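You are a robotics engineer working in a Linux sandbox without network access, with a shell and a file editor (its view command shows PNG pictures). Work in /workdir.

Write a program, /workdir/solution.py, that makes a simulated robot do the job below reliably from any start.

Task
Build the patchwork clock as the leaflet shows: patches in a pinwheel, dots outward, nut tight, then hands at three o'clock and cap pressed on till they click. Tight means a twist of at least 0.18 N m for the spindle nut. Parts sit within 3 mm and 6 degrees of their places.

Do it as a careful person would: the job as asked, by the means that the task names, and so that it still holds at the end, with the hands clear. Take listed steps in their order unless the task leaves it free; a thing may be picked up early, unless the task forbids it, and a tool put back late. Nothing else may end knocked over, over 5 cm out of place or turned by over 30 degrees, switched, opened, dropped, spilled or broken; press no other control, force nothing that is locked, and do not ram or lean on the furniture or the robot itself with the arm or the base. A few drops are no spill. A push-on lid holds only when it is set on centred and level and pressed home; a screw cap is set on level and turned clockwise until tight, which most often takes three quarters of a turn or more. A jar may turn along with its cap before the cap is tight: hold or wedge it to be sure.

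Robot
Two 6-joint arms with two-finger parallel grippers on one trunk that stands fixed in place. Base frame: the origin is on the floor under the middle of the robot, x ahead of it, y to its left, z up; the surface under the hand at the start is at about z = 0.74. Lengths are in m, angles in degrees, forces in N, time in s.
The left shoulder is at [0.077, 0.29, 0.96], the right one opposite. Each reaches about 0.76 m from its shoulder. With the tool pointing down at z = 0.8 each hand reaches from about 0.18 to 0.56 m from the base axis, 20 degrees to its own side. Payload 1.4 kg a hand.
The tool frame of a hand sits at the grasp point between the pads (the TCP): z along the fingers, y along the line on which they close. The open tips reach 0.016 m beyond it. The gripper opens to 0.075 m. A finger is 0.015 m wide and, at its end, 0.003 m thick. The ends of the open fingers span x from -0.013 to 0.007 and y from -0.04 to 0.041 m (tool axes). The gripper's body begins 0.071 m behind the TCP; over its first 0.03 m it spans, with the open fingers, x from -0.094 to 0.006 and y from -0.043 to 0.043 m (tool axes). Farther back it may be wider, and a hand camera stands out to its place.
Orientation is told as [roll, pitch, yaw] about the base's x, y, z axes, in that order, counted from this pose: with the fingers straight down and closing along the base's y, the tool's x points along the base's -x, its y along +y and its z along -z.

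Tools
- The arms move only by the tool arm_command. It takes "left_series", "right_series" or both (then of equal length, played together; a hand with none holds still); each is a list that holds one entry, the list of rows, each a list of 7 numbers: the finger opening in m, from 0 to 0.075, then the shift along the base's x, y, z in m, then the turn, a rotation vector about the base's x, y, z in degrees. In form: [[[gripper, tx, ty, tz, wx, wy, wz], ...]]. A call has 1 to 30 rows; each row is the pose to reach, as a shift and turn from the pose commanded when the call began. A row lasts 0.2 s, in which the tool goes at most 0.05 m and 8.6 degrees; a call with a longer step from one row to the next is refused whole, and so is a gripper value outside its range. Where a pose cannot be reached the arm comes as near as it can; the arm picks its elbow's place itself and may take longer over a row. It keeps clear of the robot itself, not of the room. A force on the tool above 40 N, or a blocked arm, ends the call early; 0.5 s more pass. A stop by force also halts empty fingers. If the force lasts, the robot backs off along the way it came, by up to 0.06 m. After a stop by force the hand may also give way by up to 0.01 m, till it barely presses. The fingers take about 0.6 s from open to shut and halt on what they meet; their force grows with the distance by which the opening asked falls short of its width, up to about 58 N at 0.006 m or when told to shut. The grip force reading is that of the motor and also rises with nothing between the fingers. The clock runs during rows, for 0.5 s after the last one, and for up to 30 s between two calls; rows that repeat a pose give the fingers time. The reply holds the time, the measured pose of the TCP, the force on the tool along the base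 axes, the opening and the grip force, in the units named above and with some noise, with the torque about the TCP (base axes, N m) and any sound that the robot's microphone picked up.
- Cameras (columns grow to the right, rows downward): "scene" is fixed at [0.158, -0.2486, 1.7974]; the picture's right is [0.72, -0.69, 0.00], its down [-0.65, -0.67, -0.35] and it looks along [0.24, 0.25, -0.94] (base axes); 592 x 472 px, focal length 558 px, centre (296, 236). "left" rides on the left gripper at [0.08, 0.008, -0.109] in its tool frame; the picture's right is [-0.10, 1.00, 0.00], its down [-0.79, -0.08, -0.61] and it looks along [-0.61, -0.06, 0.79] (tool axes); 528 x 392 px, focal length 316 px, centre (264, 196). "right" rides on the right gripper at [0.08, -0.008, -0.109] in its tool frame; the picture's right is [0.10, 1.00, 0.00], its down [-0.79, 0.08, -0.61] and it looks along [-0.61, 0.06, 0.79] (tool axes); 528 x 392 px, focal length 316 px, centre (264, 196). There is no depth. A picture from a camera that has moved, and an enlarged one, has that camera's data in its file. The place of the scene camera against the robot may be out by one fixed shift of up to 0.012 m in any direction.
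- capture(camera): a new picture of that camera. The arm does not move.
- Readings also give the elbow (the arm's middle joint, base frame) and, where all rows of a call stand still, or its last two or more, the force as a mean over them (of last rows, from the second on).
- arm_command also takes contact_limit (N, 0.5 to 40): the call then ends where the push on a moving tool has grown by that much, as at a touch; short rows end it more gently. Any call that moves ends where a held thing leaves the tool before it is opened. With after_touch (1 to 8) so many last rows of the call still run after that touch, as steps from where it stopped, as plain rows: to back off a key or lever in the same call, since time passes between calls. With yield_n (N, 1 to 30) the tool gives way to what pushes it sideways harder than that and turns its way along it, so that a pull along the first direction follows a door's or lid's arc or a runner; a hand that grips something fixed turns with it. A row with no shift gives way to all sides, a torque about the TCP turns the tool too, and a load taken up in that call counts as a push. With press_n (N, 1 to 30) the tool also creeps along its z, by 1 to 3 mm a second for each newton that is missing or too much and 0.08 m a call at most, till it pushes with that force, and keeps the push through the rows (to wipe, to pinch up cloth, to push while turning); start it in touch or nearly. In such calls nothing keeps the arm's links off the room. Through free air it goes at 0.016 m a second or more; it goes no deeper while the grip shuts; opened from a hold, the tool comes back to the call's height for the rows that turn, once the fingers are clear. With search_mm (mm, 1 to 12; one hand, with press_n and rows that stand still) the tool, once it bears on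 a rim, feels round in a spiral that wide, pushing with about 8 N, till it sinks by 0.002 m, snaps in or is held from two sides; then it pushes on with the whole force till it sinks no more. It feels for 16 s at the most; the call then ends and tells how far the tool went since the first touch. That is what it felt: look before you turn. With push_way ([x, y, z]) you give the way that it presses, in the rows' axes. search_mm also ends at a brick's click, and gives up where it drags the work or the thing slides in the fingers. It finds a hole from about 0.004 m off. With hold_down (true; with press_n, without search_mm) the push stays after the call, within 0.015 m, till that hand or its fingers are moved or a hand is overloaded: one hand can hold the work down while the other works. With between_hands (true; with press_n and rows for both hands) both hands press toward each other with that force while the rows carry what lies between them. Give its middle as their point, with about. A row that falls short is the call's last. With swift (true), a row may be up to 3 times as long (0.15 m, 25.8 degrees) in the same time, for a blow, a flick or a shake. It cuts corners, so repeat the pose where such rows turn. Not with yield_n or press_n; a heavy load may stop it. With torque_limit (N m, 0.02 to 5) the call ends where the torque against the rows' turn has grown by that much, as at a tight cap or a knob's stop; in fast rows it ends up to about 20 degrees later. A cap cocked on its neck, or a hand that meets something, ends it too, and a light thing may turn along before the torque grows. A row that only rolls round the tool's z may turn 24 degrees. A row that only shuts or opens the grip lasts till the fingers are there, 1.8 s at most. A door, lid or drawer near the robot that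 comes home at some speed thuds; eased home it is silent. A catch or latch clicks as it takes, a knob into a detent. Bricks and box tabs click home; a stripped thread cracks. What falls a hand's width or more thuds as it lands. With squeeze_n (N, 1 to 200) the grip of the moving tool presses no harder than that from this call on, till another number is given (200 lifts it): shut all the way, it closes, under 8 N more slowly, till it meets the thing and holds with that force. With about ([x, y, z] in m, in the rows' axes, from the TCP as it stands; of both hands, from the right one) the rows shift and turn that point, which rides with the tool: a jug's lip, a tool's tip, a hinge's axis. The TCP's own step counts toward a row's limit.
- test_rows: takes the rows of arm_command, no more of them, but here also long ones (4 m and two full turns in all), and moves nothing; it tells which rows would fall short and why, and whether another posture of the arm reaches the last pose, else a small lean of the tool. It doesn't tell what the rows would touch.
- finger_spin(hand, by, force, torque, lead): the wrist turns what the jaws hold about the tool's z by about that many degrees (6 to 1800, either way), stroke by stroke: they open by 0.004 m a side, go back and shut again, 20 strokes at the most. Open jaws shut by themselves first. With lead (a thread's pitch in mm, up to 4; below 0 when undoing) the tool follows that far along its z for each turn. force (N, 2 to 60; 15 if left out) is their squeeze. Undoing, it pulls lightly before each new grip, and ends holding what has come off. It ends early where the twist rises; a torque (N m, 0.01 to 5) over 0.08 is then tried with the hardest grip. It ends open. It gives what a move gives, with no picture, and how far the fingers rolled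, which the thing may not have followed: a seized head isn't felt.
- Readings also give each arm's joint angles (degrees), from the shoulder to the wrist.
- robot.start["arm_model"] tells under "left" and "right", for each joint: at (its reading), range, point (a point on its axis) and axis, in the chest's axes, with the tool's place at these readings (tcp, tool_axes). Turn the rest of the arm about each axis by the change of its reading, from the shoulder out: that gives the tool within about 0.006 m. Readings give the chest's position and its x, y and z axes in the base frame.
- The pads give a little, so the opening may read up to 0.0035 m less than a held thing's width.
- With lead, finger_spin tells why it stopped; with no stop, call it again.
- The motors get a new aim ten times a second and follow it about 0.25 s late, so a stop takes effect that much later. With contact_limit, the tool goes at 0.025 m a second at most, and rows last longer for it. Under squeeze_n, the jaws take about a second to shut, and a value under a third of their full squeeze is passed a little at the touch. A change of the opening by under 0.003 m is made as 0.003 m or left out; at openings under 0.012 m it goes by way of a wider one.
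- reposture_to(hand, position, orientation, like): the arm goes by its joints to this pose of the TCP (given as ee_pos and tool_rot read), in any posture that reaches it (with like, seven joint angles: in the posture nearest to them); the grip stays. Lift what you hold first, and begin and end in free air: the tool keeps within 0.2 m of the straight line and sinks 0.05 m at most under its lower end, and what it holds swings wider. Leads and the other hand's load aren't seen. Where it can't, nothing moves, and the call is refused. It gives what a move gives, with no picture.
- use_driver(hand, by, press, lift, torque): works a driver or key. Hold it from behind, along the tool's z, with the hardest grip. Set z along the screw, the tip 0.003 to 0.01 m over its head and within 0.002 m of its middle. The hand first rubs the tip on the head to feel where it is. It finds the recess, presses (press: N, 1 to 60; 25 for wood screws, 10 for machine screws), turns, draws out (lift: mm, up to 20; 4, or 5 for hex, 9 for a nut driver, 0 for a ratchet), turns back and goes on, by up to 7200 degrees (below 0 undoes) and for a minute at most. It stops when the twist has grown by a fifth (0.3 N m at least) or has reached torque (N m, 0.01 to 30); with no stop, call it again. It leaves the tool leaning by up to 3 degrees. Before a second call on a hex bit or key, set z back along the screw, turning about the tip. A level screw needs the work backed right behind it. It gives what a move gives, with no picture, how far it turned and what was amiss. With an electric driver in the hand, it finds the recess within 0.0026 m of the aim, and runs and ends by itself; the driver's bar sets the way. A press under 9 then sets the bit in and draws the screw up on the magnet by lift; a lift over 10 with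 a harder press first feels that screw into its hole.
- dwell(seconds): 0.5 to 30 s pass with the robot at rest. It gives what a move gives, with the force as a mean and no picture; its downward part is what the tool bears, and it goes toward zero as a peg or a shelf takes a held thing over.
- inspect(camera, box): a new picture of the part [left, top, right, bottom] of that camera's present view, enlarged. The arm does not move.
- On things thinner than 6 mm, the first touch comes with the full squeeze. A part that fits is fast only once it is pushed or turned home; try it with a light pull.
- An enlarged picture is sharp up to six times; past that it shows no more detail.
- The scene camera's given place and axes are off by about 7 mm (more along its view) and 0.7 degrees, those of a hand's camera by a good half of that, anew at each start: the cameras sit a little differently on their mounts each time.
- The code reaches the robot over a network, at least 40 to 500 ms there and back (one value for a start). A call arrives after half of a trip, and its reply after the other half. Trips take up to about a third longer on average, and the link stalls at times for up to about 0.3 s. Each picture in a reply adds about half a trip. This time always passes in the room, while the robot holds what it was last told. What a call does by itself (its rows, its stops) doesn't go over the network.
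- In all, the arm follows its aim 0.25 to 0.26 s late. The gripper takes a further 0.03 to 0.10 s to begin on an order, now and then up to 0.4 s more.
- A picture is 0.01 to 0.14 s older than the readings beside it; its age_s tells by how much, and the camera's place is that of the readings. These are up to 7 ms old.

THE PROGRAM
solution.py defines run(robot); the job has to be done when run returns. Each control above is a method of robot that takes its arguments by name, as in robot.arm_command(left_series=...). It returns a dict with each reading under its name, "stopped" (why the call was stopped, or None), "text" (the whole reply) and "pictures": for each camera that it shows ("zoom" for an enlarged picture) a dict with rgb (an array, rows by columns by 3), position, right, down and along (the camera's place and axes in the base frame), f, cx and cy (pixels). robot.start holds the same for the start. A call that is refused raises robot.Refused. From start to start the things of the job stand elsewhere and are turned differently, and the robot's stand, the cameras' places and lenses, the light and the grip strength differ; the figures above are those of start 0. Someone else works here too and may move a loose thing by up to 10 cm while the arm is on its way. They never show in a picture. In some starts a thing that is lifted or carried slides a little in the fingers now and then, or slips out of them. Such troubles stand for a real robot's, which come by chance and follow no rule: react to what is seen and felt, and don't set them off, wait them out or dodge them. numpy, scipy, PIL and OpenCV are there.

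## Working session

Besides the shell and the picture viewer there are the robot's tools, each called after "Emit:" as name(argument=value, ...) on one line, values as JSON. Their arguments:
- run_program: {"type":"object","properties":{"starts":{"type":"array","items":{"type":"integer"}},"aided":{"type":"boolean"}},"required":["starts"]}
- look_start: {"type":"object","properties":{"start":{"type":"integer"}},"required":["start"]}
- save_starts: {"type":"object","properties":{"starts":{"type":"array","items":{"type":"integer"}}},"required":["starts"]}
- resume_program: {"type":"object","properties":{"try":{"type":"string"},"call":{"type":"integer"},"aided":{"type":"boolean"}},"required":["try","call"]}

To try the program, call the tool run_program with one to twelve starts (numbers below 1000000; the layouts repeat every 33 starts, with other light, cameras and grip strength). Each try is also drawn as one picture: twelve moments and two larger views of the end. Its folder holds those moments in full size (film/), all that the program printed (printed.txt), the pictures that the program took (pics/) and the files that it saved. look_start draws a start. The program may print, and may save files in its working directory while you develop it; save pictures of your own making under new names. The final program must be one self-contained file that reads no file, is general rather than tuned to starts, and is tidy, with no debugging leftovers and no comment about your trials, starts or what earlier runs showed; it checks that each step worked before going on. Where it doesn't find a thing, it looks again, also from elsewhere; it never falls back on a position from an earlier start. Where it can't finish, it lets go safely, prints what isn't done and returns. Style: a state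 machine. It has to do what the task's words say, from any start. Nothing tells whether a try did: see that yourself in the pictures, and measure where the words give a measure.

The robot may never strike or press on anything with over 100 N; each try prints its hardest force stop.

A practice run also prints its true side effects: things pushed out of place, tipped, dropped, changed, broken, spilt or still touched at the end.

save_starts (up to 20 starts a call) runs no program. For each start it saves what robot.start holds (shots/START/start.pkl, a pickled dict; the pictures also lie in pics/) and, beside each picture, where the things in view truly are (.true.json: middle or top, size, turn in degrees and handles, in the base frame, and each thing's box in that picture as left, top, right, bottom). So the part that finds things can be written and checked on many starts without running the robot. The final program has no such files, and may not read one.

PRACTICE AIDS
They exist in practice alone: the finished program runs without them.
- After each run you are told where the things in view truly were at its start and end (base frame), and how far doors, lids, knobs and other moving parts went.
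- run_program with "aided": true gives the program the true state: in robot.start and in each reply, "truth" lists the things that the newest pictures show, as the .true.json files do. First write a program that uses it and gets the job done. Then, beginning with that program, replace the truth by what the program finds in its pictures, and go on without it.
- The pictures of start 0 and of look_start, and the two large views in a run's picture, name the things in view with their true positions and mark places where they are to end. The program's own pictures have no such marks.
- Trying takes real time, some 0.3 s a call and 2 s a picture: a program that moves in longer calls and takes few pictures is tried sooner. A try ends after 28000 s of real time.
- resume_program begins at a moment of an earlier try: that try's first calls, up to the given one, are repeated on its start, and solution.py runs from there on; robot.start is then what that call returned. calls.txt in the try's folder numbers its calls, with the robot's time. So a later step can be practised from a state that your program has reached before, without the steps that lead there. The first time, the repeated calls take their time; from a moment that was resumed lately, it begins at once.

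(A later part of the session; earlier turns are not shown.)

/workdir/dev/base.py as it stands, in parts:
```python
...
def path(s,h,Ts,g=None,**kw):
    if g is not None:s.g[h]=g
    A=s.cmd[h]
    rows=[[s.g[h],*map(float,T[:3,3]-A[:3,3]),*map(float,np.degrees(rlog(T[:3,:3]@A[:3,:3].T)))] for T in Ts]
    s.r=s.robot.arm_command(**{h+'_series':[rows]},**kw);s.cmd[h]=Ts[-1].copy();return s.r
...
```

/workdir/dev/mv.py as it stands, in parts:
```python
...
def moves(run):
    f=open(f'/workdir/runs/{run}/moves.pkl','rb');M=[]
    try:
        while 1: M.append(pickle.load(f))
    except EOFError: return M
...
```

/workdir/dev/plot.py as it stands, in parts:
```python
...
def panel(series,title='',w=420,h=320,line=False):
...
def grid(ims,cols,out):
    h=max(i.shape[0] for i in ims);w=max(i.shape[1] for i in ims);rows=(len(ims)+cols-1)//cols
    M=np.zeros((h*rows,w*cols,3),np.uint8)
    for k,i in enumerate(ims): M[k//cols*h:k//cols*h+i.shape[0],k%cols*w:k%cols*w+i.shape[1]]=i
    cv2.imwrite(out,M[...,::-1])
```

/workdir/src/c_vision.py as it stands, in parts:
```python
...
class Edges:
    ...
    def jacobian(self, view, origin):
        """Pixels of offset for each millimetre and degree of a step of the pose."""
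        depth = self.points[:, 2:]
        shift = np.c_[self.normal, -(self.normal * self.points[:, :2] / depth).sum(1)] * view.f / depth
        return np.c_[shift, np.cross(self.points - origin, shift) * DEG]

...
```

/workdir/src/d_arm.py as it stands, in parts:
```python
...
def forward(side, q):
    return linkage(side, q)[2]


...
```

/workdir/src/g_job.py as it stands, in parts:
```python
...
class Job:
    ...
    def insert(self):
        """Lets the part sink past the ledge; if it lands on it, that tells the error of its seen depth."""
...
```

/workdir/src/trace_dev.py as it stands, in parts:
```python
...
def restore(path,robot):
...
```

```bash
cd /workdir && dev/tr 027_start8 422 470 "steer|plan|approach|TROUBLE" 140; dev/tr 027_start5 361 403 "steer|plan|approach|TROUBLE" 140;  dev/tr 027_start5 577 616 "steer|plan|approach|TROUBLE" 140; dev/tr 027_start0 183 269 "steer|plan|approach|TROUBLE" 140
```

```text
[422] STATE plan t 597.30
[422] plan right 3.68 open 38.60 [-1.81 0. 18.54] q [28.17 68.79 43.56 51.18 -9.91 -26.38] pitch 18.00
[422] STATE approach t 597.30
[425] approach 0.92 [0. 0. -0. -0. 0. -0.78] [2.98 0.16 -3.31 -1.51 -0.14 -0.] 0.00
[427] steer [3.94 1.76 -2.19 0.72 0.07 0.62]
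[429] steer [-2.38 1.21 -2.38 0.72 1.68 0.83]
[431] steer [1.14 3.07 1.54 1. 0.95 0.82]
[433] steer [4.07 4.04 4.96 1.05 0.65 0.81]
[435] steer [-4.14 -1.77 -10.87 -0.45 2.68 0.64]
[437] steer [0.6 0.64 -4.2 0.6 0.57 0.16]
[439] steer [0.67 0.57 -2.22 0.64 0.69 0.13]
[441] steer [3.32 0.95 -4.15 0.92 0.09 -0.08]
[443] steer [-0.74 1.44 -2.48 1.22 1.18 0.13]
[445] steer [2.78 2.77 2.28 1.47 0.29 0.1]
[447] steer [5.31 3.31 5.18 1.29 0.23 0.05]
[449] steer [-0.84 -0.68 -7.42 0. 2.09 -0.04]
[451] steer [6.51 5.05 5.63 1.25 0.9 0.15]
[453] steer [3.3 1.14 4.37 0.02 1.91 -0.12]
[455] steer [1.76 -0.68 -4.84 -0.22 1.75 -0.24]
[457] steer [1.57 2.52 0.64 0.66 2.12 0.06]
[459] steer [1.57 0.26 2.47 -0.07 2.04 -0.14]
[461] steer [4.55 -0.19 3.97 -0.35 1.55 -0.29]
[463] steer [1.17 -2.1 -4.98 -0.41 1.66 -0.33]
[465] steer [2.67 3.72 3.04 1.07 1.74 0.13]
[467] steer [2.12 0.86 1.51 0.03 2.06 -0.1]
[468] TROUBLE the right arm does not get to where it should
[361] STATE plan t 436.40
[361] plan right 5.73 open 72.00 [-0. -3.4 18.43] q [15.74 67.78 47.67 38.56 -19.53 -38.68] pitch 30.00
[361] STATE approach t 436.40
[364] approach 0.89 [0. 0. -0. -0. 0. -0.08] [1.5 -0.67 -2.98 -0.71 0.25 -0.] 0.00
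[366] steer [-2.98 -0.4 -6.95 -0.17 0.96 0.]
[368] steer [4.1 0.98 9.31 0.2 -1.01 -0.14]
[370] steer [-3.38 -0.94 -3.53 -0.16 0.4 0.]
[372] steer [-0.79 -0.26 -4.03 0.04 -0.32 -0.01]
[374] steer [-0.45 -0.13 -2.27 0.05 -0.3 0.01]
[376] steer [0.33 -0.9 -2.46 -0.09 -0.12 -0.41]
[378] steer [-1.01 -0.44 -2.89 0.11 0.24 -0.3]
[380] steer [1.99 0.48 2.17 0.27 -0.37 -0.16]
[382] steer [-1.65 4.02 0.35 1.52 0.72 0.47]
[384] steer [-1.87 -2.6 -2.02 1.74 0.95 -0.18]
[386] steer [1.78 -0.44 0.06 -0.09 -0.38 0.26]
[388] steer [3.13 0.33 5.89 0.08 -0.28 0.39]
[390] steer [2.93 0.71 6.97 0.17 -0.26 0.46]
[392] steer [2.86 0.68 6.77 0.15 -0.23 0.45]
[394] steer [1.08 0.16 2.96 0.03 0.2 0.44]
[396] steer [-1.87 -0.66 -0.51 -0.05 0.56 0.4]
[398] steer [-1.49 -0.43 -1.71 -0.05 0.51 0.31]
[400] steer [-0.28 0.17 -2.19 -1.25 -0.23 -0.17]
[402] steer [-1.32 -0.31 -2.94 -1.38 -0.09 -0.23]
[403] TROUBLE the right arm does not get to where it should
[577] STATE plan t 679.00
[577] plan left 2.17 open 72.00 [-0. -2.6 26.58] q [-1.93 70.49 41.56 43.43 -5.94 -12.17] pitch 24.00
[577] STATE approach t 679.00
[579] approach 0.93 [0. 0. 0. 0. 0. -0.54] [3.3 -4.19 0.01 0.2 -0.52 -0.] 0.00
[581] steer [6.36 0.67 8.66 -0.12 -1.39 0.52]
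[583] steer [-6. 0.25 -2.7 0.1 1.19 -0.09]
[585] steer [2.57 -0.1 -0.54 -0. -0.85 -0.1]
[587] steer [0.52 -0.03 -1.03 0.02 -0.35 -0.12]
[589] steer [9.64 -1.4 14.05 -0.09 -2. -0.07]
[591] steer [0.57 -0.95 1.03 0. -0.25 -0.07]
[593] steer [2.04 0.59 2.83 0.75 -0.56 0.07]
[595] steer [0.23 -0.08 4.03 0.53 -0.08 -0.02]
[597] steer [5.46 -0.32 9.56 0.46 -1.14 -0.03]
[599] steer [6.07 -1.16 6.2 -0.1 -1.28 0.43]
[601] steer [1.31 0.06 1.93 0.31 0.21 0.56]
[603] steer [8.15 -0.26 10.62 0.25 -0.85 0.57]
[605] steer [-3.55 -0.91 -8.52 0.03 1.13 -0.15]
[607] steer [-1.64 -0.71 -5.8 0.18 0.67 -0.13]
[609] steer [2.79 -0.02 4.21 0.39 -0.44 0.01]
[611] steer [5.17 -0.13 7.08 0.31 -0.66 0.]
[613] steer [6.41 -0.32 11.34 0.3 -0.84 -0.01]
[615] steer [-4. -1.33 -7.53 -0.05 0.95 -0.06]
[616] TROUBLE the left arm does not get to where it should
[183] STATE plan t 180.20
[183] plan right 4.90 open 72.00 [-0. -2.6 18.58] q [22.07 71.64 39.89 50.63 8.76 23.29] pitch 24.00
[183] STATE approach t 180.20
[186] approach 0.88 [0. 0. -0. -0. 0. -0.62] [-1.75 2.83 3.2 0.31 -0.59 0.] 0.00
[188] steer [-3.05 2.36 2.27 0.01 0.19 0.15]
[190] steer [-0.6 0.41 2.36 -0.63 -0.45 -0.06]
[192] steer [4.22 3.1 3.27 0.15 -0.61 0.31]
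[194] steer [2.51 0.68 2.69 -0.44 -0.44 0.12]
[196] steer [1.31 0.14 2.2 -0.59 -0.15 0.12]
[198] steer [0.86 -0.02 1.61 -0.52 -0.09 0.17]
[200] steer [-4.44 -2.42 -4.4 -0.97 0.93 0.1]
[202] steer [1.64 0.69 5.92 -0.04 -0.89 0.26]
[204] steer [-7.05 -3.26 -4.56 -0.68 0.41 0.24]
[206] steer [1.06 0.42 4.79 0.22 -1.58 0.21]
[208] steer [-0.02 -0.08 2.67 0.07 -1.45 0.2]
[210] steer [-0.72 -0.41 -1.06 0.04 -1.18 0.14]
[218] STATE plan t 226.40
[218] plan left 0.74 open 38.60 [0.5 0. 17.3] q [-39.26 27.13 125.7 27.01 0.5 99.3] pitch -0.00
[218] STATE approach t 226.40
[222] approach 0.85 [0. 0. 0. 0. -0. -0.67] [1.65 -2.71 0.33 0.01 0.56 0.] 0.00
[224] steer [-0.95 0.33 0.85 0.21 0.23 0.39]
[226] steer [-0.05 -0.21 -1.66 0.05 0. -0.56]
[228] steer [-0.7 1.95 -0.56 -0.85 1.34 0.01]
[230] steer [0. -0.24 -0.3 -1.41 1.3 0.02]
[269] STATE plan t 285.20
[269] plan right 3.14 open 38.60 [-0.26 -0. 17.89] q [6.96 52.13 77.1 49.36 -2.9 -18.7] pitch 6.00
[269] STATE approach t 285.20
```

```bash
cd /workdir && cat dev/mv.py | head -20; python3 dev/mv.py 027_start5 579 616 | cut -c1-190; python3 dev/mv.py 027_start8 426 468 | cut -c1-190; cat dev/cpl.py
```

```text
import pickle,sys,numpy as np
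np.set_printoptions(precision=2,suppress=True,linewidth=220)
def moves(run):
    f=open(f'/workdir/runs/{run}/moves.pkl','rb');M=[]
    try:
        while 1: M.append(pickle.load(f))
    except EOFError: return M
if __name__=='__main__':
    for c,k,a,q0,w,q,p,fr,F,T in moves(sys.argv[1]):
        if int(sys.argv[2])<=c<=int(sys.argv[3]):
            want=w if k=='nudge' else w[-1]-q0
            print(c,k[0],int(fr),' '.join(f'j{j+1}:{want[j]:+.2f}>{(q-q0)[j]:+.2f}' for j in range(6) if abs(want[j])>.025 or abs((q-q0)[j])>.05),p[:,1] if abs(want[1])>.025 else '')
580 g 1 j1:-0.69>-0.74 j2:+4.86>+5.35 j3:-5.47>-4.99 j4:+0.29>+0.74 j5:-0.82>-0.89 j6:-0.78>-1.10 [1.54 1.8 ]
582 g 1 j1:+0.09>+0.18 j2:-0.34>-0.09 j3:-0.97>-1.77 j4:-0.12>-0.78 j5:+0.11>+0.10 j6:+0.41>+0.49 [1.42 1.8 ]
584 n 1 j3:+0.00>+0.24 j4:+1.40>+1.84 
586 n 1 j3:+0.00>-0.06 j4:-0.58>-0.46 
588 g 0 j1:-0.08>-0.09 j2:+1.67>+2.63 j3:-0.60>+0.58 j4:-1.42>-1.54 j6:-0.05>-0.10 [1.42 1.8 ]
590 g 1 j1:-0.10>+0.01 j2:-0.33>-0.15 j3:-2.11>-2.11 j4:+0.44>+0.51 [1.42 1.8 ]
592 n 1 j1:+0.13>+0.19 j2:+0.00>+0.06 j3:+0.00>+0.26 j4:-0.20>-0.06 j5:-0.70>-0.79 j6:+0.06>+0.08 
594 n 1 j1:+0.00>-0.07 j2:-0.27>-0.05 j3:+0.00>+0.38 j4:-0.24>-0.79 j5:+0.23>+0.27 [2.64 3.04]
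596 n 1 j1:+0.00>-0.06 j2:-0.44>-0.08 j3:+0.00>+1.18 j4:+0.31>-0.03 [2.64 3.17]
598 g 1 j1:-0.17>-0.13 j2:-0.26>+0.03 j3:-1.42>-0.90 j4:+0.57>+1.08 j5:+0.52>+0.39 j6:-0.06>-0.49 [1.42 1.8 ]
600 n 1 j2:-0.54>-1.14 j3:+0.00>+1.70 j4:-0.96>-2.08 j5:-0.27>-0.38 [2.64 3.38]
602 n 1 j1:+0.00>+0.10 j2:-0.18>-0.52 j3:+0.00>+2.69 j4:-0.15>-1.11 j5:+0.05>+0.01 [2.64 3.08]
604 g 1 j1:-0.12>-0.07 j2:+1.39>+0.03 j3:-5.02>-3.67 j4:+2.75>+1.62 j5:+0.54>+0.56 j6:+0.52>+0.51 [1.42 1.8 ]
606 n 1 j1:+0.00>+0.24 j2:+0.85>+0.30 j3:+0.00>-0.12 j4:+0.16>+0.28 j5:-0.34>-0.19 [2.64 2.88]
608 n 1 j2:+0.60>+0.80 j3:+0.00>+0.30 j4:-0.10>+0.00 j5:-0.25>-0.28 [2.94 2.88]
610 n 1 j1:+0.00>-0.15 j2:-0.40>-0.38 j3:+0.00>+1.31 j4:-0.32>-0.70 j5:+0.03>+0.09 [2.83 2.88]
612 n 1 j1:+0.00>+0.15 j2:-0.66>-0.02 j3:+0.00>+0.90 j4:-0.64>-0.70 j5:+0.03>-0.00 [2.83 2.89]
614 g 1 j1:-0.11>-0.11 j2:+0.65>+0.31 j3:-3.72>-4.29 j4:+2.25>+2.21 j5:+0.34>+0.42 j6:-0.04>-0.09 [1.57 1.8 ]
616 n 1 j2:+0.73>+1.91 j3:+0.00>-0.40 j4:+0.34>+1.20 j5:-0.47>-0.70 j6:+0.00>-0.08 [2.83 3.19]
426 g 1 j1:-0.80>-0.49 j2:+6.17>+4.79 j3:-6.15>-3.91 j4:-0.09>-0.61 j5:+0.86>+0.01 j6:-0.66>-1.22 [1.63 1.77]
428 n 1 j1:+0.00>+0.21 j2:+0.31>-0.05 j3:+0.00>+0.23 j4:-1.19>-1.59 j5:-0.03>-0.80 j6:+0.00>-0.07 [2.55 3.64]
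430 n 1 j2:+0.00>-0.05 j3:+0.00>+0.80 j4:+0.40>+0.03 j5:+0.75>+0.10 
432 n 1 j1:+0.00>+0.07 j3:+0.00>+0.49 j4:-0.52>-0.15 j5:+0.74>+0.09 
434 n 1 j2:-0.49>-1.83 j3:+0.00>+0.81 j4:-0.81>-1.47 j5:+0.59>+0.40 [2.77 3.64]
436 g 1 j1:-0.27>-0.08 j2:+3.36>+2.33 j3:-4.55>-3.41 j4:+3.68>+3.37 j5:+1.07>+0.20 j6:+0.62>+0.50 [1.78 1.77]
438 n 1 j1:+0.00>+0.09 j2:+0.49>-0.02 j3:+0.00>+0.51 j4:-0.54>-0.58 j5:+0.13>-0.09 [2.77 3.34]
440 g 0 j1:-0.38>-0.08 j2:+2.45>+1.69 j3:-2.31>-1.33 j4:+0.13>+0.27 j5:+1.00>+0.09 j6:+0.25>+0.19 [1.93 1.77]
442 n 1 j1:+0.00>+0.10 j2:+0.52>+0.04 j3:+0.00>+0.50 j4:-1.17>-1.36 j5:-0.20>-0.80 [3.07 3.34]
444 n 1 j2:+0.27>+0.03 j3:+0.00>+1.19 j4:-0.21>-0.33 j5:+0.53>+0.20 [3.35 3.34]
446 n 1 j2:-0.22>-0.51 j3:+0.00>+1.24 j4:-0.66>-0.76 j5:+0.39>+0.20 [3.49 3.34]
448 n 1 j2:-0.51>-1.86 j3:+0.00>+1.27 j4:-0.97>-1.66 j5:+0.17>+0.30 [3.49 3.17]
450 n 1 j2:+0.83>+0.15 j3:+0.00>+2.39 j4:-0.40>-0.89 j5:-0.05>-0.59 [3.49 2.87]
452 g 1 j1:-0.33>-0.21 j2:-0.56>-0.75 j3:+0.00>+1.34 j4:-1.35>-2.07 j5:+1.51>+0.70 j6:+0.12>+0.12 [1.93 1.77]
454 g 1 j1:-0.33>-0.05 j2:+1.36>+0.12 j3:-3.80>-2.19 j4:+2.81>+2.10 j5:+0.86>+0.30 [1.93 1.77]
456 n 1 j1:+0.00>+0.25 j2:+0.59>+0.22 j3:+0.00>+0.76 j4:-0.73>-0.90 j5:-0.43>-1.00 [3.79 2.87]
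458 g 1 j1:-0.34>-0.04 j2:-0.06>-0.01 j3:+0.00>+0.45 j4:-0.51>-0.71 j5:+1.52>+0.72 [2.08 1.77]
460 n 1 j1:-0.33>-0.15 j2:-0.27>-0.21 j3:+0.00>+0.66 j4:-0.10>-0.13 j5:+0.84>+0.50 [4.   2.87]
462 g 1 j1:-0.36>-0.08 j2:+1.40>+0.50 j3:-3.77>-2.86 j4:+2.60>+2.23 j5:+0.38>+0.00 [2.08 1.77]
464 n 1 j1:+0.00>+0.19 j2:+0.58>+0.20 j3:+0.00>+1.30 j4:-0.47>-0.89 j5:-0.75>-1.41 [4.  2.9]
466 g 1 j1:-0.34>-0.06 j2:-0.32>-0.72 j3:+0.00>+1.18 j4:-0.64>-1.22 j5:+1.70>+0.81 [2.23 1.77]
468 n 1 j1:-0.33>-0.05 j2:-0.15>-0.37 j3:+0.00>+0.28 j4:-0.38>-0.14 j5:+0.94>+0.79 [4.23 2.9 ]
from mv import *
import glob,re,os
sys.path.insert(0,'../src')
from g_job import *
runs=[os.path.basename(os.path.dirname(f)) for p in sys.argv[1:] for f in sorted(glob.glob(f'../runs/{p}/moves.pkl'))]
A=[];B=[];N=[]
for run in runs:
    seat={};part='';M=moves(run)
    for l in open(f'../runs/{run}/trace.txt'):
        if ' PART ' in l: part=l
        m=re.match(r'\[(\d+)\]\s+seat \[(.*?)\]',l)
        if m and 'hand' not in part and 'nut' not in part and 'cap' not in part: seat[int(m[1])]=np.array(m[2].split(),float)
    cks=sorted(glob.glob(f'../runs/{run}/ck/*align.pkl'))
    if not cks: continue
    job,_=restore(cks[0],None);Rc=job.bench.clock[:3,:3]
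    for c,k,a,q0,w,q,p,fr,F,T in M:
        if k!='nudge': continue
        N.append((w*(abs(w)>.025),q-q0,p))
        if c-1 in seat and c+2 in seat:
            side=1 if a=='left' else -1;J=jacobian(side,q0,apply(forward(side,q0),20*Z))[:3]
            d=Rc@(seat[c-1]-seat[c+2])[:3];pul=abs(w)>.025
            A.append(np.c_[J*((q-q0)*pul),J*((q-q0)*~pul),J*np.sign(w)*pul]);B.append(d)
A=np.vstack(A);B=np.hstack(B)
r=least_squares(lambda x:np.r_[A@x-B,.05*(x-np.r_[np.ones(12),np.zeros(6)])],np.ones(18),loss='soft_l1',f_scale=.2)
print(len(B)//3,'gain pulsed',r.x[:6],'\nunpulsed',r.x[6:12],'\nplay',r.x[12:],'res',np.median(abs(r.fun)))
W=np.array([n[0] for n in N]);D=np.array([n[1] for n in N])
for j in range(6):
    k=W[:,j]==0;Xm=np.c_[W>0,W<0,np.ones(len(W))][k].astype(float);x=np.linalg.lstsq(Xm,D[k,j],rcond=None)[0]
    print('j',j+1,'unpulsed n',k.sum(),'by +',x[:6],'by -',x[6:12],'c %.2f sd %.3f -> %.3f'%(x[12],D[k,j].std(),(D[k,j]-Xm@x).std()))
for j in range(6):
    print('j',j+1,*[f'|{lo}-{hi}: n{k.sum()} err {np.mean((D-W)[k,j]*np.sign(W[k,j])):+.2f}±{np.std((D-W)[k,j]*np.sign(W[k,j])):.2f}' for lo,hi in((.02,.1),(.1,.2),(.2,.4),(.4,.8),(.8,2)) for k in [(abs(W[:,j])>lo)&(abs(W[:,j])<=hi)] if k.sum()>3])
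```

```bash
cd /workdir/dev && cat > off2.py <<'E'
from mv import *
import glob,os
import matplotlib
E
python3 off2.py 2>&1 | tail -1; cat plot.py | head -40; grep -h "TEXT" ../runs/027_*/trace.txt | sed 's/^[^ ]* *//; s/[0-9.-]\+/N/g' | cut -c1-200 | sort | uniq -c
```

```text
ModuleNotFoundError: No module named 'matplotlib'
import numpy as np, cv2
COL=[(200,0,0),(0,130,0),(0,0,220),(0,140,200),(180,0,180),(0,0,0)]
def panel(series,title='',w=420,h=320,line=False):
    im=np.full((h,w,3),255,np.uint8)
    X=np.concatenate([np.asarray(s[0],float) for s in series]);Y=np.concatenate([np.asarray(s[1],float) for s in series])
    x0,x1,y0,y1=X.min(),X.max()+1e-9,Y.min(),Y.max()+1e-9
    f=lambda x,y:(int(40+(x-x0)/(x1-x0)*(w-50)),int(h-20-(y-y0)/(y1-y0)*(h-40)))
    for lo,hi,ax in((x0,x1,0),(y0,y1,1)):
        st=10**np.floor(np.log10((hi-lo)/2));st*=1 if (hi-lo)/st<8 else (2 if (hi-lo)/st<14 else 5)
        for t in np.arange(np.ceil(lo/st)*st,hi,st):
            a,b=(f(t,y0),f(t,y1)) if ax==0 else (f(x0,t),f(x1,t))
            cv2.line(im,a,b,(220,220,220));cv2.putText(im,f'{t:.3g}' if abs(t)>1e-9 else '0',(a[0]-10,h-5) if ax==0 else (0,a[1]+4),0,.4,(0,0,0))
    for s,c in zip(series,COL*5):
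        P=[f(x,y) for x,y in zip(*s)]
        for p in P: cv2.circle(im,p,2,c,-1)
        if line: cv2.polylines(im,[np.array(P)],False,c)
    cv2.putText(im,title,(45,14),0,.5,(0,0,0));return im
def grid(ims,cols,out):
    h=max(i.shape[0] for i in ims);w=max(i.shape[1] for i in ims);rows=(len(ims)+cols-1)//cols
    M=np.zeros((h*rows,w*cols,3),np.uint8)
    for k,i in enumerate(ims): M[k//cols*h:k//cols*h+i.shape[0],k%cols*w:k%cols*w+i.shape[1]]=i
    cv2.imwrite(out,M[...,::-1])
      9 TEXT heard: snap
      3 TEXT stopped in row N (left hand): the held thing left the tool; the commanded pose is now the measured one
      6 TEXT stopped in row N (left hand): the torque grew by the amount asked; the commanded pose is now the measured one
```

```bash
cd /workdir/dev && cat > off2.py <<'E'
from mv import *
from plot import *
import glob,os
runs=[os.path.basename(d) for d in sorted(glob.glob('../runs/027_*'))]
A={r:moves(r) for r in runs};P=[]
N=[m for r in runs for m in A[r] if m[1]=='nudge' and m[7]]
q0=np.array([m[3] for m in N]);W=np.array([m[4] for m in N]);D=np.array([m[5] for m in N])-q0
for j in (0,1,2):
    k=abs(W[:,j])<.025;P.append(panel([(q0[k,2],D[k,j].clip(-1,2))],f'unpulsed j{j+1} vs q3',380,280))
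k=abs(W[:,3])>.025;P.append(panel([(q0[k,2],(D-W)[k,3].clip(-1.5,1.5))],f'err j4 vs q3',380,280))
for r,a in (('027_start8','right'),('027_start5','left'),('027_start4','left')):
    M=[m for m in A[r] if m[2]==a and m[7]]
    c=np.array([m[0] for m in M]);W=np.array([m[4] if m[1]=='nudge' else m[4][-1]-(m[4][-2] if len(m[4])>1 else m[3]) for m in M]);E=np.array([m[5]-m[3]-m[4] if m[1]=='nudge' else m[5]-m[4][-1] for m in M])
    for j in (1,2,3,4):
        P.append(panel([(c[k],E[k,j].clip(-2,2)) for k in (W[:,j]>.05,W[:,j]<-.05)],f'{r} j{j+1}',380,280))
grid(P,4,'m1.png')
E
python3 off2.py
```

```text
(no output)
```

View /workdir/dev/m1.png

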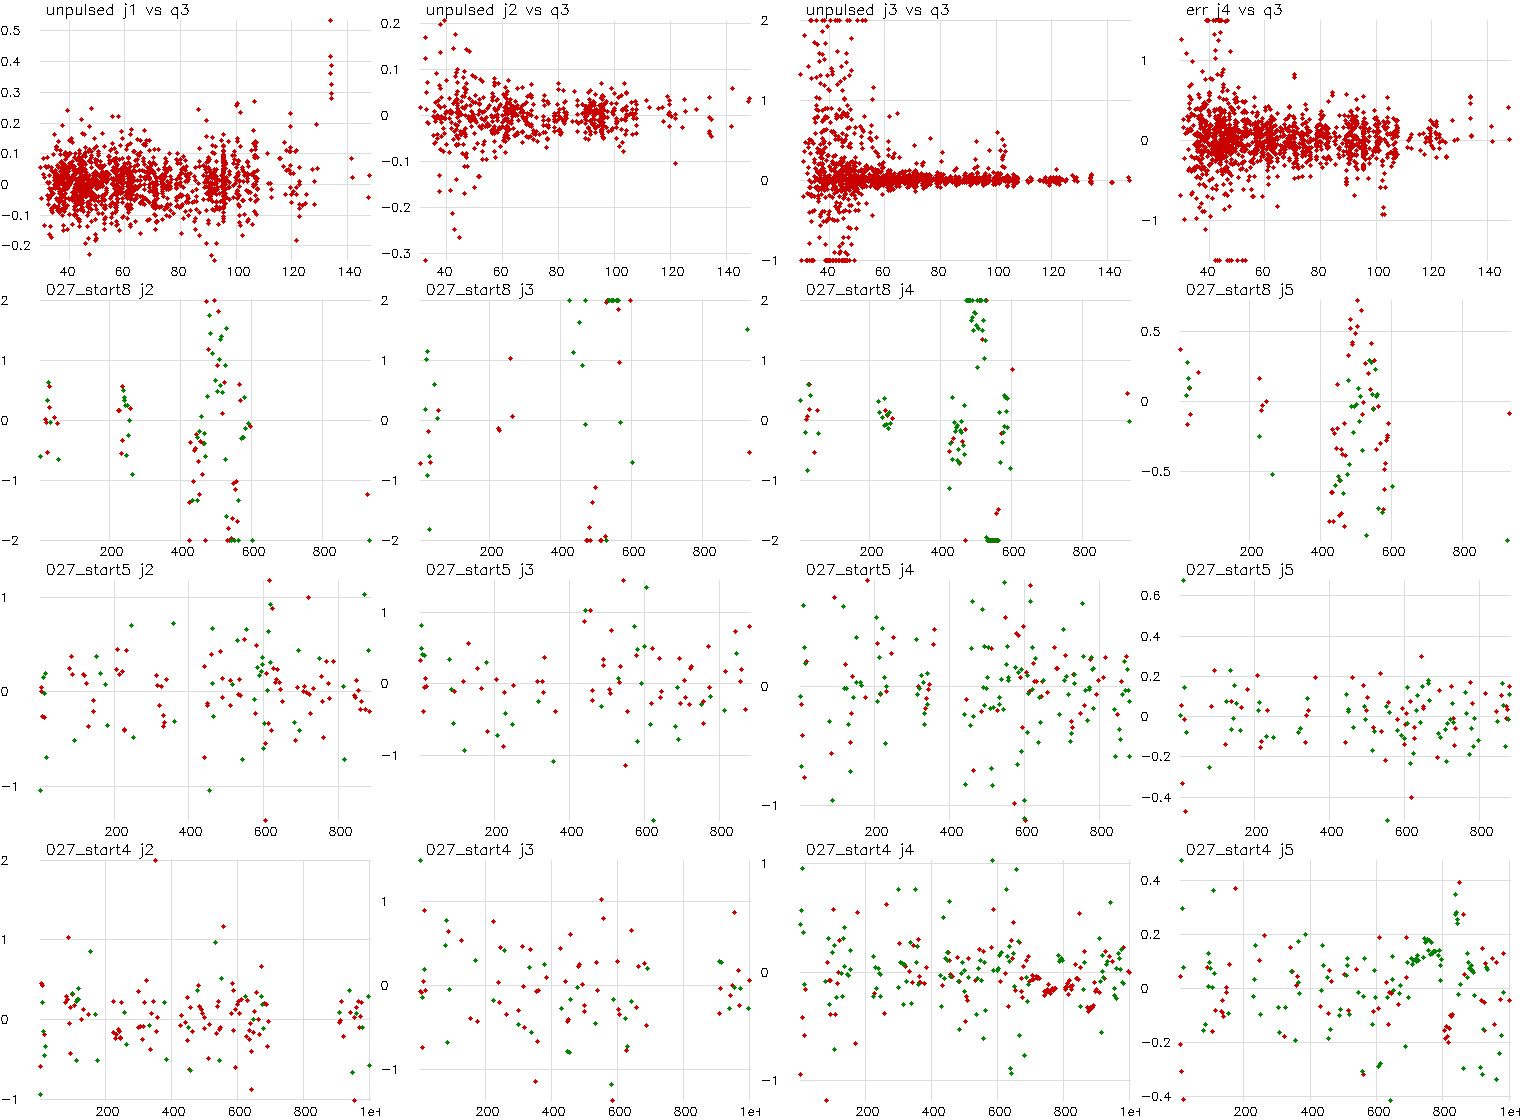

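```bash
cd /workdir/dev && cat > off3.py <<'E'
from mv import *
import glob,os
sys.path.insert(0,'../src')
from g_job import *
for d in sorted(glob.glob(f'../runs/{sys.argv[1]}_*')):
    r=os.path.basename(d);job,_=restore(d+'/ck/0000_begin.pkl',None);MM=moves(r)
    for arm in job.arms:
        M=[m for m in MM if m[2]==arm.name];A=[];B=[]
        for c,k,a,q0,w,q,p,fr,F,T in M:
            if k!='glide' or not fr or len(w)<4 or c>600: continue
            st=w[-1]-w[-2];ok=(abs(st)>.1)&(abs(w[-1]-w[-4])>1);Tt=forward(arm.side,q)
            Ji=np.linalg.inv(jacobian(arm.side,q,Tt[:3,3]));G=np.c_[Ji[:,:3],Ji[:,3:]@Tt[:3,:3]]
            for j in np.flatnonzero(ok):
                way=int(st[j]<0);s=1-2*way;row=np.zeros(18);row[:6]=G[j];row[6+6*way+j]=-s
                A.append(row);B.append((q-w[-1])[j]-s*(p[way,j]-FRICTION[way,j]))
        A=np.array(A);B=np.array(B)
        x=least_squares(lambda x:np.r_[A@x-B,.2*x[:3],.1*x[3:6],.5*x[6:],2*(x[6:12]-x[12:])],np.zeros(18),loss='soft_l1',f_scale=.3).x
        print(r[9:],arm.name[0],'sync dq',M[0][3]-arm.q,'offset',x[:6],len(B))
E
python3 off3.py 027
```

```text
0 l sync dq [-0.01 -0.01  0.   -0.02 -0.01  0.  ] offset [-0.79 -2.05  0.72  0.04 -0.06  0.06] 136
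0 r sync dq [ 0.    0.04 -0.05  0.03  0.   -0.02] offset [ 0.48 -0.75 -0.1   0.07 -0.12  0.04] 84
1 l sync dq [ 0.03 -0.02  0.01  0.03  0.02 -0.01] offset [ 0.19 -0.37  0.51  0.01 -0.16 -0.05] 79
1 r sync dq [-0.04  0.   -0.01 -0.03  0.03 -0.02] offset [ 0.06 -0.15 -1.29  0.   -0.02  0.08] 135
13 l sync dq [ 0.03 -0.02  0.03 -0.04 -0.03 -0.  ] offset [-1.47 -0.4   0.72 -0.07 -0.07  0.11] 93
13 r sync dq [ 0.03 -0.01 -0.02 -0.    0.01 -0.01] offset [ 0.16 -0.06  0.61 -0.02 -0.1   0.09] 61
18 l sync dq [ 0.06 -0.    0.    0.   -0.01 -0.01] offset [-0.79 -0.27  1.13 -0.07 -0.14  0.04] 104
18 r sync dq [-0.01 -0.   -0.01 -0.    0.04 -0.01] offset [-0.43  0.89  0.75 -0.05 -0.18  0.  ] 62
2 l sync dq [ 0.05 -0.    0.   -0.01 -0.05  0.01] offset [-0.37 -0.34 -0.01 -0.    0.13 -0.03] 112
2 r sync dq [-0.04 -0.   -0.   -0.01  0.01  0.  ] offset [-0.58  0.5   0.25 -0.02  0.07  0.04] 95
24 l sync dq [ 0.02 -0.02  0.04 -0.05  0.02 -0.01] offset [-0.99 -0.94  0.23 -0.    0.01  0.  ] 82
24 r sync dq [ 0.03  0.01 -0.01 -0.01  0.02 -0.01] offset [-1.07  1.36  0.43 -0.12 -0.23 -0.14] 46
3 l sync dq [ 0.04 -0.   -0.    0.    0.02  0.01] offset [-0.95  0.29  0.83 -0.11 -0.1  -0.13] 128
3 r sync dq [-0.05 -0.01  0.01 -0.07  0.05  0.02] offset [ 0.38  0.11  0.96 -0.05 -0.25 -0.01] 104
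4 l sync dq [ 0.05 -0.02  0.02 -0.05  0.02  0.  ] offset [-0.57  0.45  0.04 -0.09  0.02 -0.06] 130
4 r sync dq [ 0.02  0.   -0.   -0.    0.01 -0.01] offset [-1.24 -0.42 -0.39  0.23  0.26 -0.03] 65
5 l sync dq [ 0.03 -0.    0.01  0.01  0.03  0.07] offset [-0.68 -0.34  0.24 -0.07  0.03 -0.01] 119
5 r sync dq [ 0.01  0.02 -0.   -0.01 -0.   -0.  ] offset [ 0.06  0.21 -0.69 -0.07  0.06  0.2 ] 103
7 l sync dq [-0.   -0.01  0.01  0.   -0.01 -0.  ] offset [ 0.01 -0.05  0.89  0.01 -0.21 -0.  ] 184
7 r sync dq [ 0.08  0.    0.    0.   -0.01  0.01] offset [-0.99  0.29  0.02 -0.    0.15  0.12] 128
8 l sync dq [ 0.04 -0.01  0.01 -0.    0.03 -0.01] offset [-0.5  -0.46  0.53  0.05 -0.07 -0.01] 139
8 r sync dq [ 0.03 -0.01  0.02 -0.06  0.01  0.09] offset [-0.57  0.41  1.95  0.06 -0.54  0.17] 85
9 l sync dq [ 0.01  0.01  0.03  0.01  0.09 -0.  ] offset [-0.4   0.03  0.32  0.1  -0.09 -0.06] 114
9 r sync dq [ 0.01  0.01 -0.01 -0.   -0.01 -0.  ] offset [-0.52  0.3   1.37  0.05 -0.11 -0.21] 72
```

```bash
cd /workdir/dev && cat > off4.py <<'E'
from mv import *
import glob,os,itertools
for r in sys.argv[1:]:
    M=moves(r);ep=[];cur=[]
    for m in M:
        if m[1]=='glide' and abs(m[4][-1]-m[3]).max()>15 or (cur and cur[-1][2]!=m[2]):
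            if cur: ep.append(cur)
            cur=[]
        if m[1]=='nudge' and m[7]: cur.append(m)
    print(r)
    lo={'left':99,'right':99};i=0
    for e in ep:
        while M[i][0]<e[0][0]:
            if M[i][1]=='glide': lo[M[i][2]]=min(lo[M[i][2]],M[i][4][:,2].min())
            i+=1
        W=np.array([m[4] for m in e]);D=np.array([m[5]-m[3] for m in e])
        if len(e)>3 and e[0][3][2]<56: print(' ',e[0][0],e[0][2][0],len(e),'q',np.round(e[0][3]).astype(int),'mean err',(D-W).mean(0),'sd j3 %.2f'%(D-W)[:,2].std(),'min q3 before %.0f'%lo[e[0][2]]);lo[e[0][2]]=99
E
python3 off4.py 027_start8 027_start5 027_start7 027_start24; python3 mv.py 027_start8 474 490 | cut -c1-150;  python3 mv.py 027_start8 532 546 | cut -c1-150
```

```text
027_start8
  73 l 5 q [-32  67  44  60   6  29] mean err [ 0.03 -0.25  0.02 -0.04  0.03 -0.02] sd j3 0.12 min q3 before 26
  152 l 10 q [-29  65  52  35   5   9] mean err [-0.01  0.03 -0.    0.06 -0.01 -0.  ] sd j3 0.12 min q3 before 30
  229 r 13 q [16 64 52 59  2 40] mean err [-0.03  0.06  0.07  0.05 -0.01 -0.01] sd j3 0.22 min q3 before 26
  428 r 14 q [ 28  67  44  53 -11 -28] mean err [ 0.1  -0.45  0.89 -0.22 -0.41 -0.  ] sd j3 0.54 min q3 before 42
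  479 r 15 q [  20   71   39   67    9 -110] mean err [-0.03  0.55 -1.71  1.74  0.14 -0.02] sd j3 0.99 min q3 before 26
  536 r 8 q [24 69 42 58 20 62] mean err [-0.07 -1.02  3.58 -2.6   0.1  -0.04] sd j3 0.47 min q3 before 34
  571 r 10 q [ 29  68  43  53 -13 -37] mean err [ 0.01 -0.03  0.47  0.02 -0.43 -0.02] sd j3 0.49 min q3 before 38
  763 l 6 q [  2  74  31  77   0 -98] mean err [-0.03  0.24 -1.28  0.56 -0.02  0.01] sd j3 0.94 min q3 before 25
  840 l 8 q [ 17  65  48  59  -6 -27] mean err [-0.01 -0.19  0.05 -0.13  0.01 -0.  ] sd j3 0.07 min q3 before 25
  911 l 4 q [-44  62  55  46  -2  -6] mean err [ 0.03 -0.34  0.03 -0.07 -0.02  0.  ] sd j3 0.08 min q3 before 41
  941 l 6 q [-44  70  41  59   5  25] mean err [ 0.02 -0.13  0.32  0.03  0.01  0.01] sd j3 0.26 min q3 before 35
027_start5
  277 r 6 q [38 64 47 50 17 44] mean err [-0.03 -0.02  0.54 -0.41 -0.03  0.01] sd j3 0.65 min q3 before 32
  367 r 14 q [ 16  66  49  39 -20 -39] mean err [ 0.01  0.16 -0.02 -0.02  0.02  0.01] sd j3 0.37 min q3 before 25
  412 r 7 q [ 6 70 44 45 30 51] mean err [-0.05  0.06 -0.13 -0.11 -0.01 -0.01] sd j3 0.49 min q3 before 38
  584 l 12 q [ -2  70  39  45  -6 -12] mean err [ 0.03  0.1   0.7  -0.14 -0.02 -0.01] sd j3 0.85 min q3 before 36
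  625 l 4 q [ -2  70  39  46  -6 -13] mean err [-0.    0.1  -0.33  0.13 -0.01  0.01] sd j3 0.19 min q3 before 24
  821 r 5 q [23 63 53 62  5 88] mean err [-0.06 -0.2  -0.    0.    0.04 -0.  ] sd j3 0.05 min q3 before 35
027_start7
  94 r 5 q [ 41  57  50  53 -11 -29] mean err [ 0.02 -0.04 -0.02  0.17  0.03 -0.01] sd j3 0.06 min q3 before 30
  138 r 9 q [ 15  64  53  40  -4 -13] mean err [-0.02  0.03  0.01 -0.04  0.02  0.  ] sd j3 0.05 min q3 before 42
  287 r 7 q [  2  68  45  62 -14 -70] mean err [ 0.01  0.23 -0.01 -0.01  0.04 -0.  ] sd j3 0.08 min q3 before 38
  313 r 13 q [34 66 44 64 19 65] mean err [-0.02 -0.05 -0.   -0.02 -0.03  0.  ] sd j3 0.07 min q3 before 24
  365 r 10 q [ 9 68 43 51  0 -7] mean err [-0.   -0.05  0.06 -0.03 -0.02  0.  ] sd j3 0.23 min q3 before 24
  454 r 10 q [18 69 44 38  8 12] mean err [-0.04  0.05 -0.    0.03  0.03  0.01] sd j3 0.13 min q3 before 36
  585 l 7 q [ -3  66  51  36 -23 -41] mean err [ 0.01 -0.19  0.    0.03  0.01  0.  ] sd j3 0.03 min q3 before 39
  673 l 10 q [ 0 68 45 42  0 -6] mean err [ 0.02  0.16  0.05  0.01 -0.01 -0.  ] sd j3 0.10 min q3 before 41
027_start24
  74 l 8 q [-45  68  42  46  11  24] mean err [-0.03  0.04  0.04  0.07  0.02  0.02] sd j3 0.11 min q3 before 28
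  483 l 12 q [-30  69  35  71  20  74] mean err [ 0.   -0.07  0.8  -0.07 -0.    0.01] sd j3 0.65 min q3 before 24
  520 l 11 q [-31  67  38  68  19  69] mean err [ 0.02 -0.12  0.86 -0.02  0.02 -0.01] sd j3 0.71 min q3 before 26
  570 l 5 q [-31  69  34  71  19  74] mean err [ 0.02  0.13 -0.05 -0.05 -0.01  0.01] sd j3 1.83 min q3 before 24
  592 l 9 q [-31  69  35  71  20  74] mean err [ 0.03  0.24  0.29  0.16 -0.01 -0.01] sd j3 0.41 min q3 before 24
  620 l 8 q [-31  69  34  71  20  75] mean err [-0.05 -0.07  0.44 -0.12  0.    0.01] sd j3 0.74 min q3 before 25
  688 l 4 q [-31  68  37  69  20  75] mean err [ 0.04 -0.01  0.11  0.13  0.02 -0.04] sd j3 0.12 min q3 before 25
  722 l 8 q [-31  71  32  73  20  80] mean err [-0.01  0.24 -0.42  0.14 -0.   -0.  ] sd j3 0.98 min q3 before 26
  751 l 13 q [-31  69  35  72  20  80] mean err [ 0.   -0.34  0.38 -0.01 -0.02  0.01] sd j3 0.62 min q3 before 27
  787 l 9 q [-31  69  35  72  20  80] mean err [-0.06  0.04  0.67  0.01  0.03  0.03] sd j3 0.62 min q3 before 25
  824 l 5 q [-46  68  43  52 -10 -33] mean err [ 0.05  0.4   0.06 -0.12 -0.01 -0.01] sd j3 0.09 min q3 before 24
  843 l 9 q [-28  62  36  69 -14 -50] mean err [ 0.06  0.13 -0.1   0.01  0.02 -0.03] sd j3 0.26 min q3 before 28
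  916 r 18 q [ 42  58  46  46 -20 -36] mean err [ 0.09  0.04 -0.73  0.66 -0.24  0.02] sd j3 0.47 min q3 before 31
475 g 1 j1:+0.30>+0.26 j2:-0.44>-0.05 j3:+5.08>+2.44 j4:-7.07>-3.92 j5:-0.17>-0.69 j6:-1.45>-1.67 [2.23 1.62]
477 g 1 j1:+0.00>-0.09 j2:+1.04>+2.21 j3:+0.00>-2.30 j4:-0.99>+1.08 j5:+1.58>+1.91 [2.23 1.62]
479 n 1 j2:+0.00>+0.21 j3:+0.00>-3.51 j4:-0.61>+2.18 j5:-0.35>-0.20 
481 g 1 j1:+0.31>+0.16 j2:-2.69>-0.95 j3:+8.41>+6.62 j4:-6.46>-3.81 j5:-1.18>-1.63 j6:+0.43>+0.79 [2.08 1.62]
483 g 1 j1:+0.40>+0.29 j2:-2.39>-0.95 j3:+2.83>+0.80 j4:-3.17>-0.78 j5:+0.40>+0.99 j6:-1.13>-1.29 [2.08 1.77]
485 n 1 j1:-0.41>-0.64 j2:+0.00>+0.18 j3:+0.00>-1.82 j4:-1.17>+0.99 j5:+0.72>+1.24 j6:+0.75>+0.69 
487 g 1 j1:+0.99>+1.00 j3:+0.00>-2.00 j4:-0.07>+1.59 j5:-2.79>-2.82 j6:-0.47>-0.69 
489 g 1 j1:-0.39>-0.27 j2:-1.56>-0.46 j3:+5.77>+4.40 j4:-5.01>-2.93 j5:+0.99>+1.41 j6:+0.05>+0.20 [2.08 1.92]
532 g 1 j1:-3.06>-2.97 j2:+20.40>+18.01 j3:-19.78>-14.40 j4:+8.66>+5.25 j5:+22.57>+22.50 j6:+64.04>+62.90 [2.08 2.67]
534 g 1 j1:+0.42>+0.29 j2:+4.80>+2.99 j3:-4.82>-1.07 j4:+0.15>-2.21 j5:-0.07>-0.01 j6:+0.33>+0.40 [2.23 2.67]
536 n 1 j1:+0.00>-0.07 j2:+0.00>-0.21 j3:+0.00>+3.62 j4:-0.40>-3.36 j5:+1.18>+1.38 j6:+0.00>-0.09 
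538 g 1 j1:+0.46>+0.17 j2:+2.28>+0.17 j3:-8.31>-2.95 j4:+6.30>+2.65 j5:-1.48>-1.19 j6:-0.23>-0.80 [2.38 2.67]
540 n 1 j1:+0.00>-0.08 j2:+0.00>-0.25 j3:+0.00>+3.00 j4:-0.62>-3.06 j5:+0.72>+0.80 j6:+0.00>-0.09 
542 g 1 j1:+0.38>+0.07 j2:+2.09>+0.11 j3:-7.64>-2.29 j4:+6.31>+2.84 j5:-1.09>-0.82 j6:+0.70>+0.89 [2.53 2.67]
544 n 1 j1:+0.00>-0.12 j2:-0.52>-3.47 j3:+0.00>+3.78 j4:-0.56>-3.78 j5:+0.78>+1.19 [2.96 3.62]
546 g 1 j1:+0.58>+0.45 j2:+3.44>+1.79 j3:-4.75>-0.89 j4:+3.77>+1.42 j5:-2.03>-1.98 j6:-3.21>-3.70 [2.68 2.67]
```

```bash
cd /workdir/dev && cat > off5.py <<'E'
from mv import *
sys.path.insert(0,'../src')
from g_job import *
for c,k,a,q0,w,q,p,fr,F,T in moves(sys.argv[1]):
    if int(sys.argv[2])<=c<=int(sys.argv[3]):
        side=1 if a=='left' else -1;J=jacobian(side,q,forward(side,q)[:3,3]);aim=q0+w if k=='nudge' else w[-1]
        lag=-J.T@np.r_[F/1000/DEG,T]/STIFFNESS
        print(c,k[0],'want',(aim-q0)[1:4],'got',(q-q0)[1:4],'aim-q',(aim-q)[1:4],'felt',lag[1:4])
E
python3 off5.py 027_start5 584 612; python3 off5.py 027_start24 483 505;  python3 off5.py 027_start7 313 325
```

```text
584 n want [0.  0.  1.4] got [-0.03  0.24  1.84] aim-q [ 0.03 -0.24 -0.44] felt [ -1.22  -1.63 -11.06]
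586 n want [ 0.    0.   -0.58] got [ 0.02 -0.06 -0.46] aim-q [-0.02  0.06 -0.12] felt [ -1.35  -1.81 -12.22]
588 g want [ 1.67 -0.6  -1.42] got [ 2.63  0.58 -1.54] aim-q [-0.96 -1.17  0.13] felt [ 1.14  1.72 12.18]
590 g want [-0.33 -2.11  0.44] got [-0.15 -2.11  0.51] aim-q [-0.17  0.   -0.08] felt [-0.05 -0.18 -1.65]
592 n want [ 0.   0.  -0.2] got [ 0.06  0.26 -0.06] aim-q [-0.06 -0.26 -0.14] felt [0.17 0.44 3.69]
594 n want [-0.27  0.   -0.24] got [-0.05  0.38 -0.79] aim-q [-0.21 -0.38  0.55] felt [0.49 0.84 6.46]
596 n want [-0.44  0.    0.31] got [-0.08  1.18 -0.03] aim-q [-0.36 -1.18  0.34] felt [-1.31 -1.53 -9.36]
598 g want [-0.26 -1.42  0.57] got [ 0.03 -0.9   1.08] aim-q [-0.29 -0.52 -0.51] felt [0.87 1.29 9.18]
600 n want [-0.54  0.   -0.96] got [-1.14  1.7  -2.08] aim-q [ 0.6  -1.7   1.11] felt [0.66 0.84 5.51]
602 n want [-0.18  0.   -0.15] got [-0.52  2.69 -1.11] aim-q [ 0.34 -2.69  0.96] felt [ 0.41  1.3  10.87]
604 g want [ 1.39 -5.02  2.75] got [ 0.03 -3.67  1.62] aim-q [ 1.35 -1.35  1.13] felt [ -0.94  -1.66 -12.56]
606 n want [0.85 0.   0.16] got [ 0.3  -0.12  0.28] aim-q [ 0.55  0.12 -0.12] felt [0.19 0.11 0.11]
608 n want [ 0.6  0.  -0.1] got [0.8 0.3 0. ] aim-q [-0.19 -0.3  -0.1 ] felt [0.55 0.62 3.74]
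610 n want [-0.4   0.   -0.32] got [-0.38  1.31 -0.7 ] aim-q [-0.02 -1.31  0.38] felt [0.54 0.93 6.88]
612 n want [-0.66  0.   -0.64] got [-0.02  0.9  -0.7 ] aim-q [-0.64 -0.9   0.06] felt [0.02 0.61 5.97]
483 n want [-0.73  0.   -0.52] got [-1.3   0.77 -0.75] aim-q [ 0.57 -0.77  0.23] felt [-0.11 -0.13 -0.91]
485 n want [ 0.24  0.   -0.33] got [-0.01  1.03 -0.66] aim-q [ 0.25 -1.03  0.33] felt [-0.19 -0.19 -1.12]
487 n want [-0.28  0.   -0.36] got [-0.91  1.48 -0.62] aim-q [ 0.63 -1.48  0.26] felt [0.32 0.31 1.56]
489 g want [ 0.    0.   -0.94] got [ 0.07  1.51 -1.96] aim-q [-0.07 -1.51  1.03] felt [0.53 0.74 5.1 ]
491 n want [-0.94  0.    0.02] got [-0.81  0.78 -0.02] aim-q [-0.13 -0.78  0.03] felt [1.02 1.44 9.9 ]
493 n want [-0.53  0.   -0.62] got [-0.02 -0.48 -0.12] aim-q [-0.51  0.48 -0.49] felt [-0.04 -0.05 -0.36]
495 n want [-0.22  0.   -0.13] got [ 0.01  1.13 -0.27] aim-q [-0.23 -1.13  0.14] felt [0.51 0.87 6.46]
497 n want [-0.83  0.   -0.68] got [-1.25 -0.02 -0.5 ] aim-q [ 0.42  0.02 -0.18] felt [ 0.03 -0.04 -0.56]
499 n want [ 0.46  0.   -0.19] got [ 0.04  1.39 -0.37] aim-q [ 0.43 -1.39  0.18] felt [0.74 1.31 9.72]
501 n want [-0.31  0.   -0.82] got [-0.34  0.56 -0.9 ] aim-q [ 0.03 -0.56  0.08] felt [-0.56 -0.34 -0.54]
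503 n want [-0.22  0.   -0.51] got [-0.63  1.6  -0.67] aim-q [ 0.41 -1.6   0.16] felt [ 1.17  1.64 10.67]
505 n want [-0.52  0.   -1.28] got [-0.13  1.42 -1.52] aim-q [-0.39 -1.42  0.25] felt [ 0.98  1.65 11.52]
313 n want [ 0.    0.   -0.32] got [ 0.01 -0.02 -0.63] aim-q [-0.01  0.02  0.31] felt [0.26 0.27 1.41]
315 n want [0.   0.   0.32] got [ 0.07 -0.11  0.1 ] aim-q [-0.07  0.11  0.22] felt [-0.91 -1.34 -9.  ]
317 n want [-0.16  0.    0.5 ] got [-0.5   0.11  0.21] aim-q [ 0.35 -0.11  0.29] felt [-0.73 -1.14 -7.89]
320 n want [0.   0.   0.51] got [-0.02  0.01  0.83] aim-q [ 0.02 -0.01 -0.32] felt [-0.35 -0.76 -6.07]
322 n want [ 0.    0.   -0.31] got [ 0.01  0.01 -0.59] aim-q [-0.01 -0.01  0.29] felt [-0.7  -0.65 -3.04]
324 n want [ 0.68  0.   -0.43] got [ 0.49 -0.02 -0.32] aim-q [ 0.19  0.02 -0.11] felt [-0.73 -0.93 -5.81]
```

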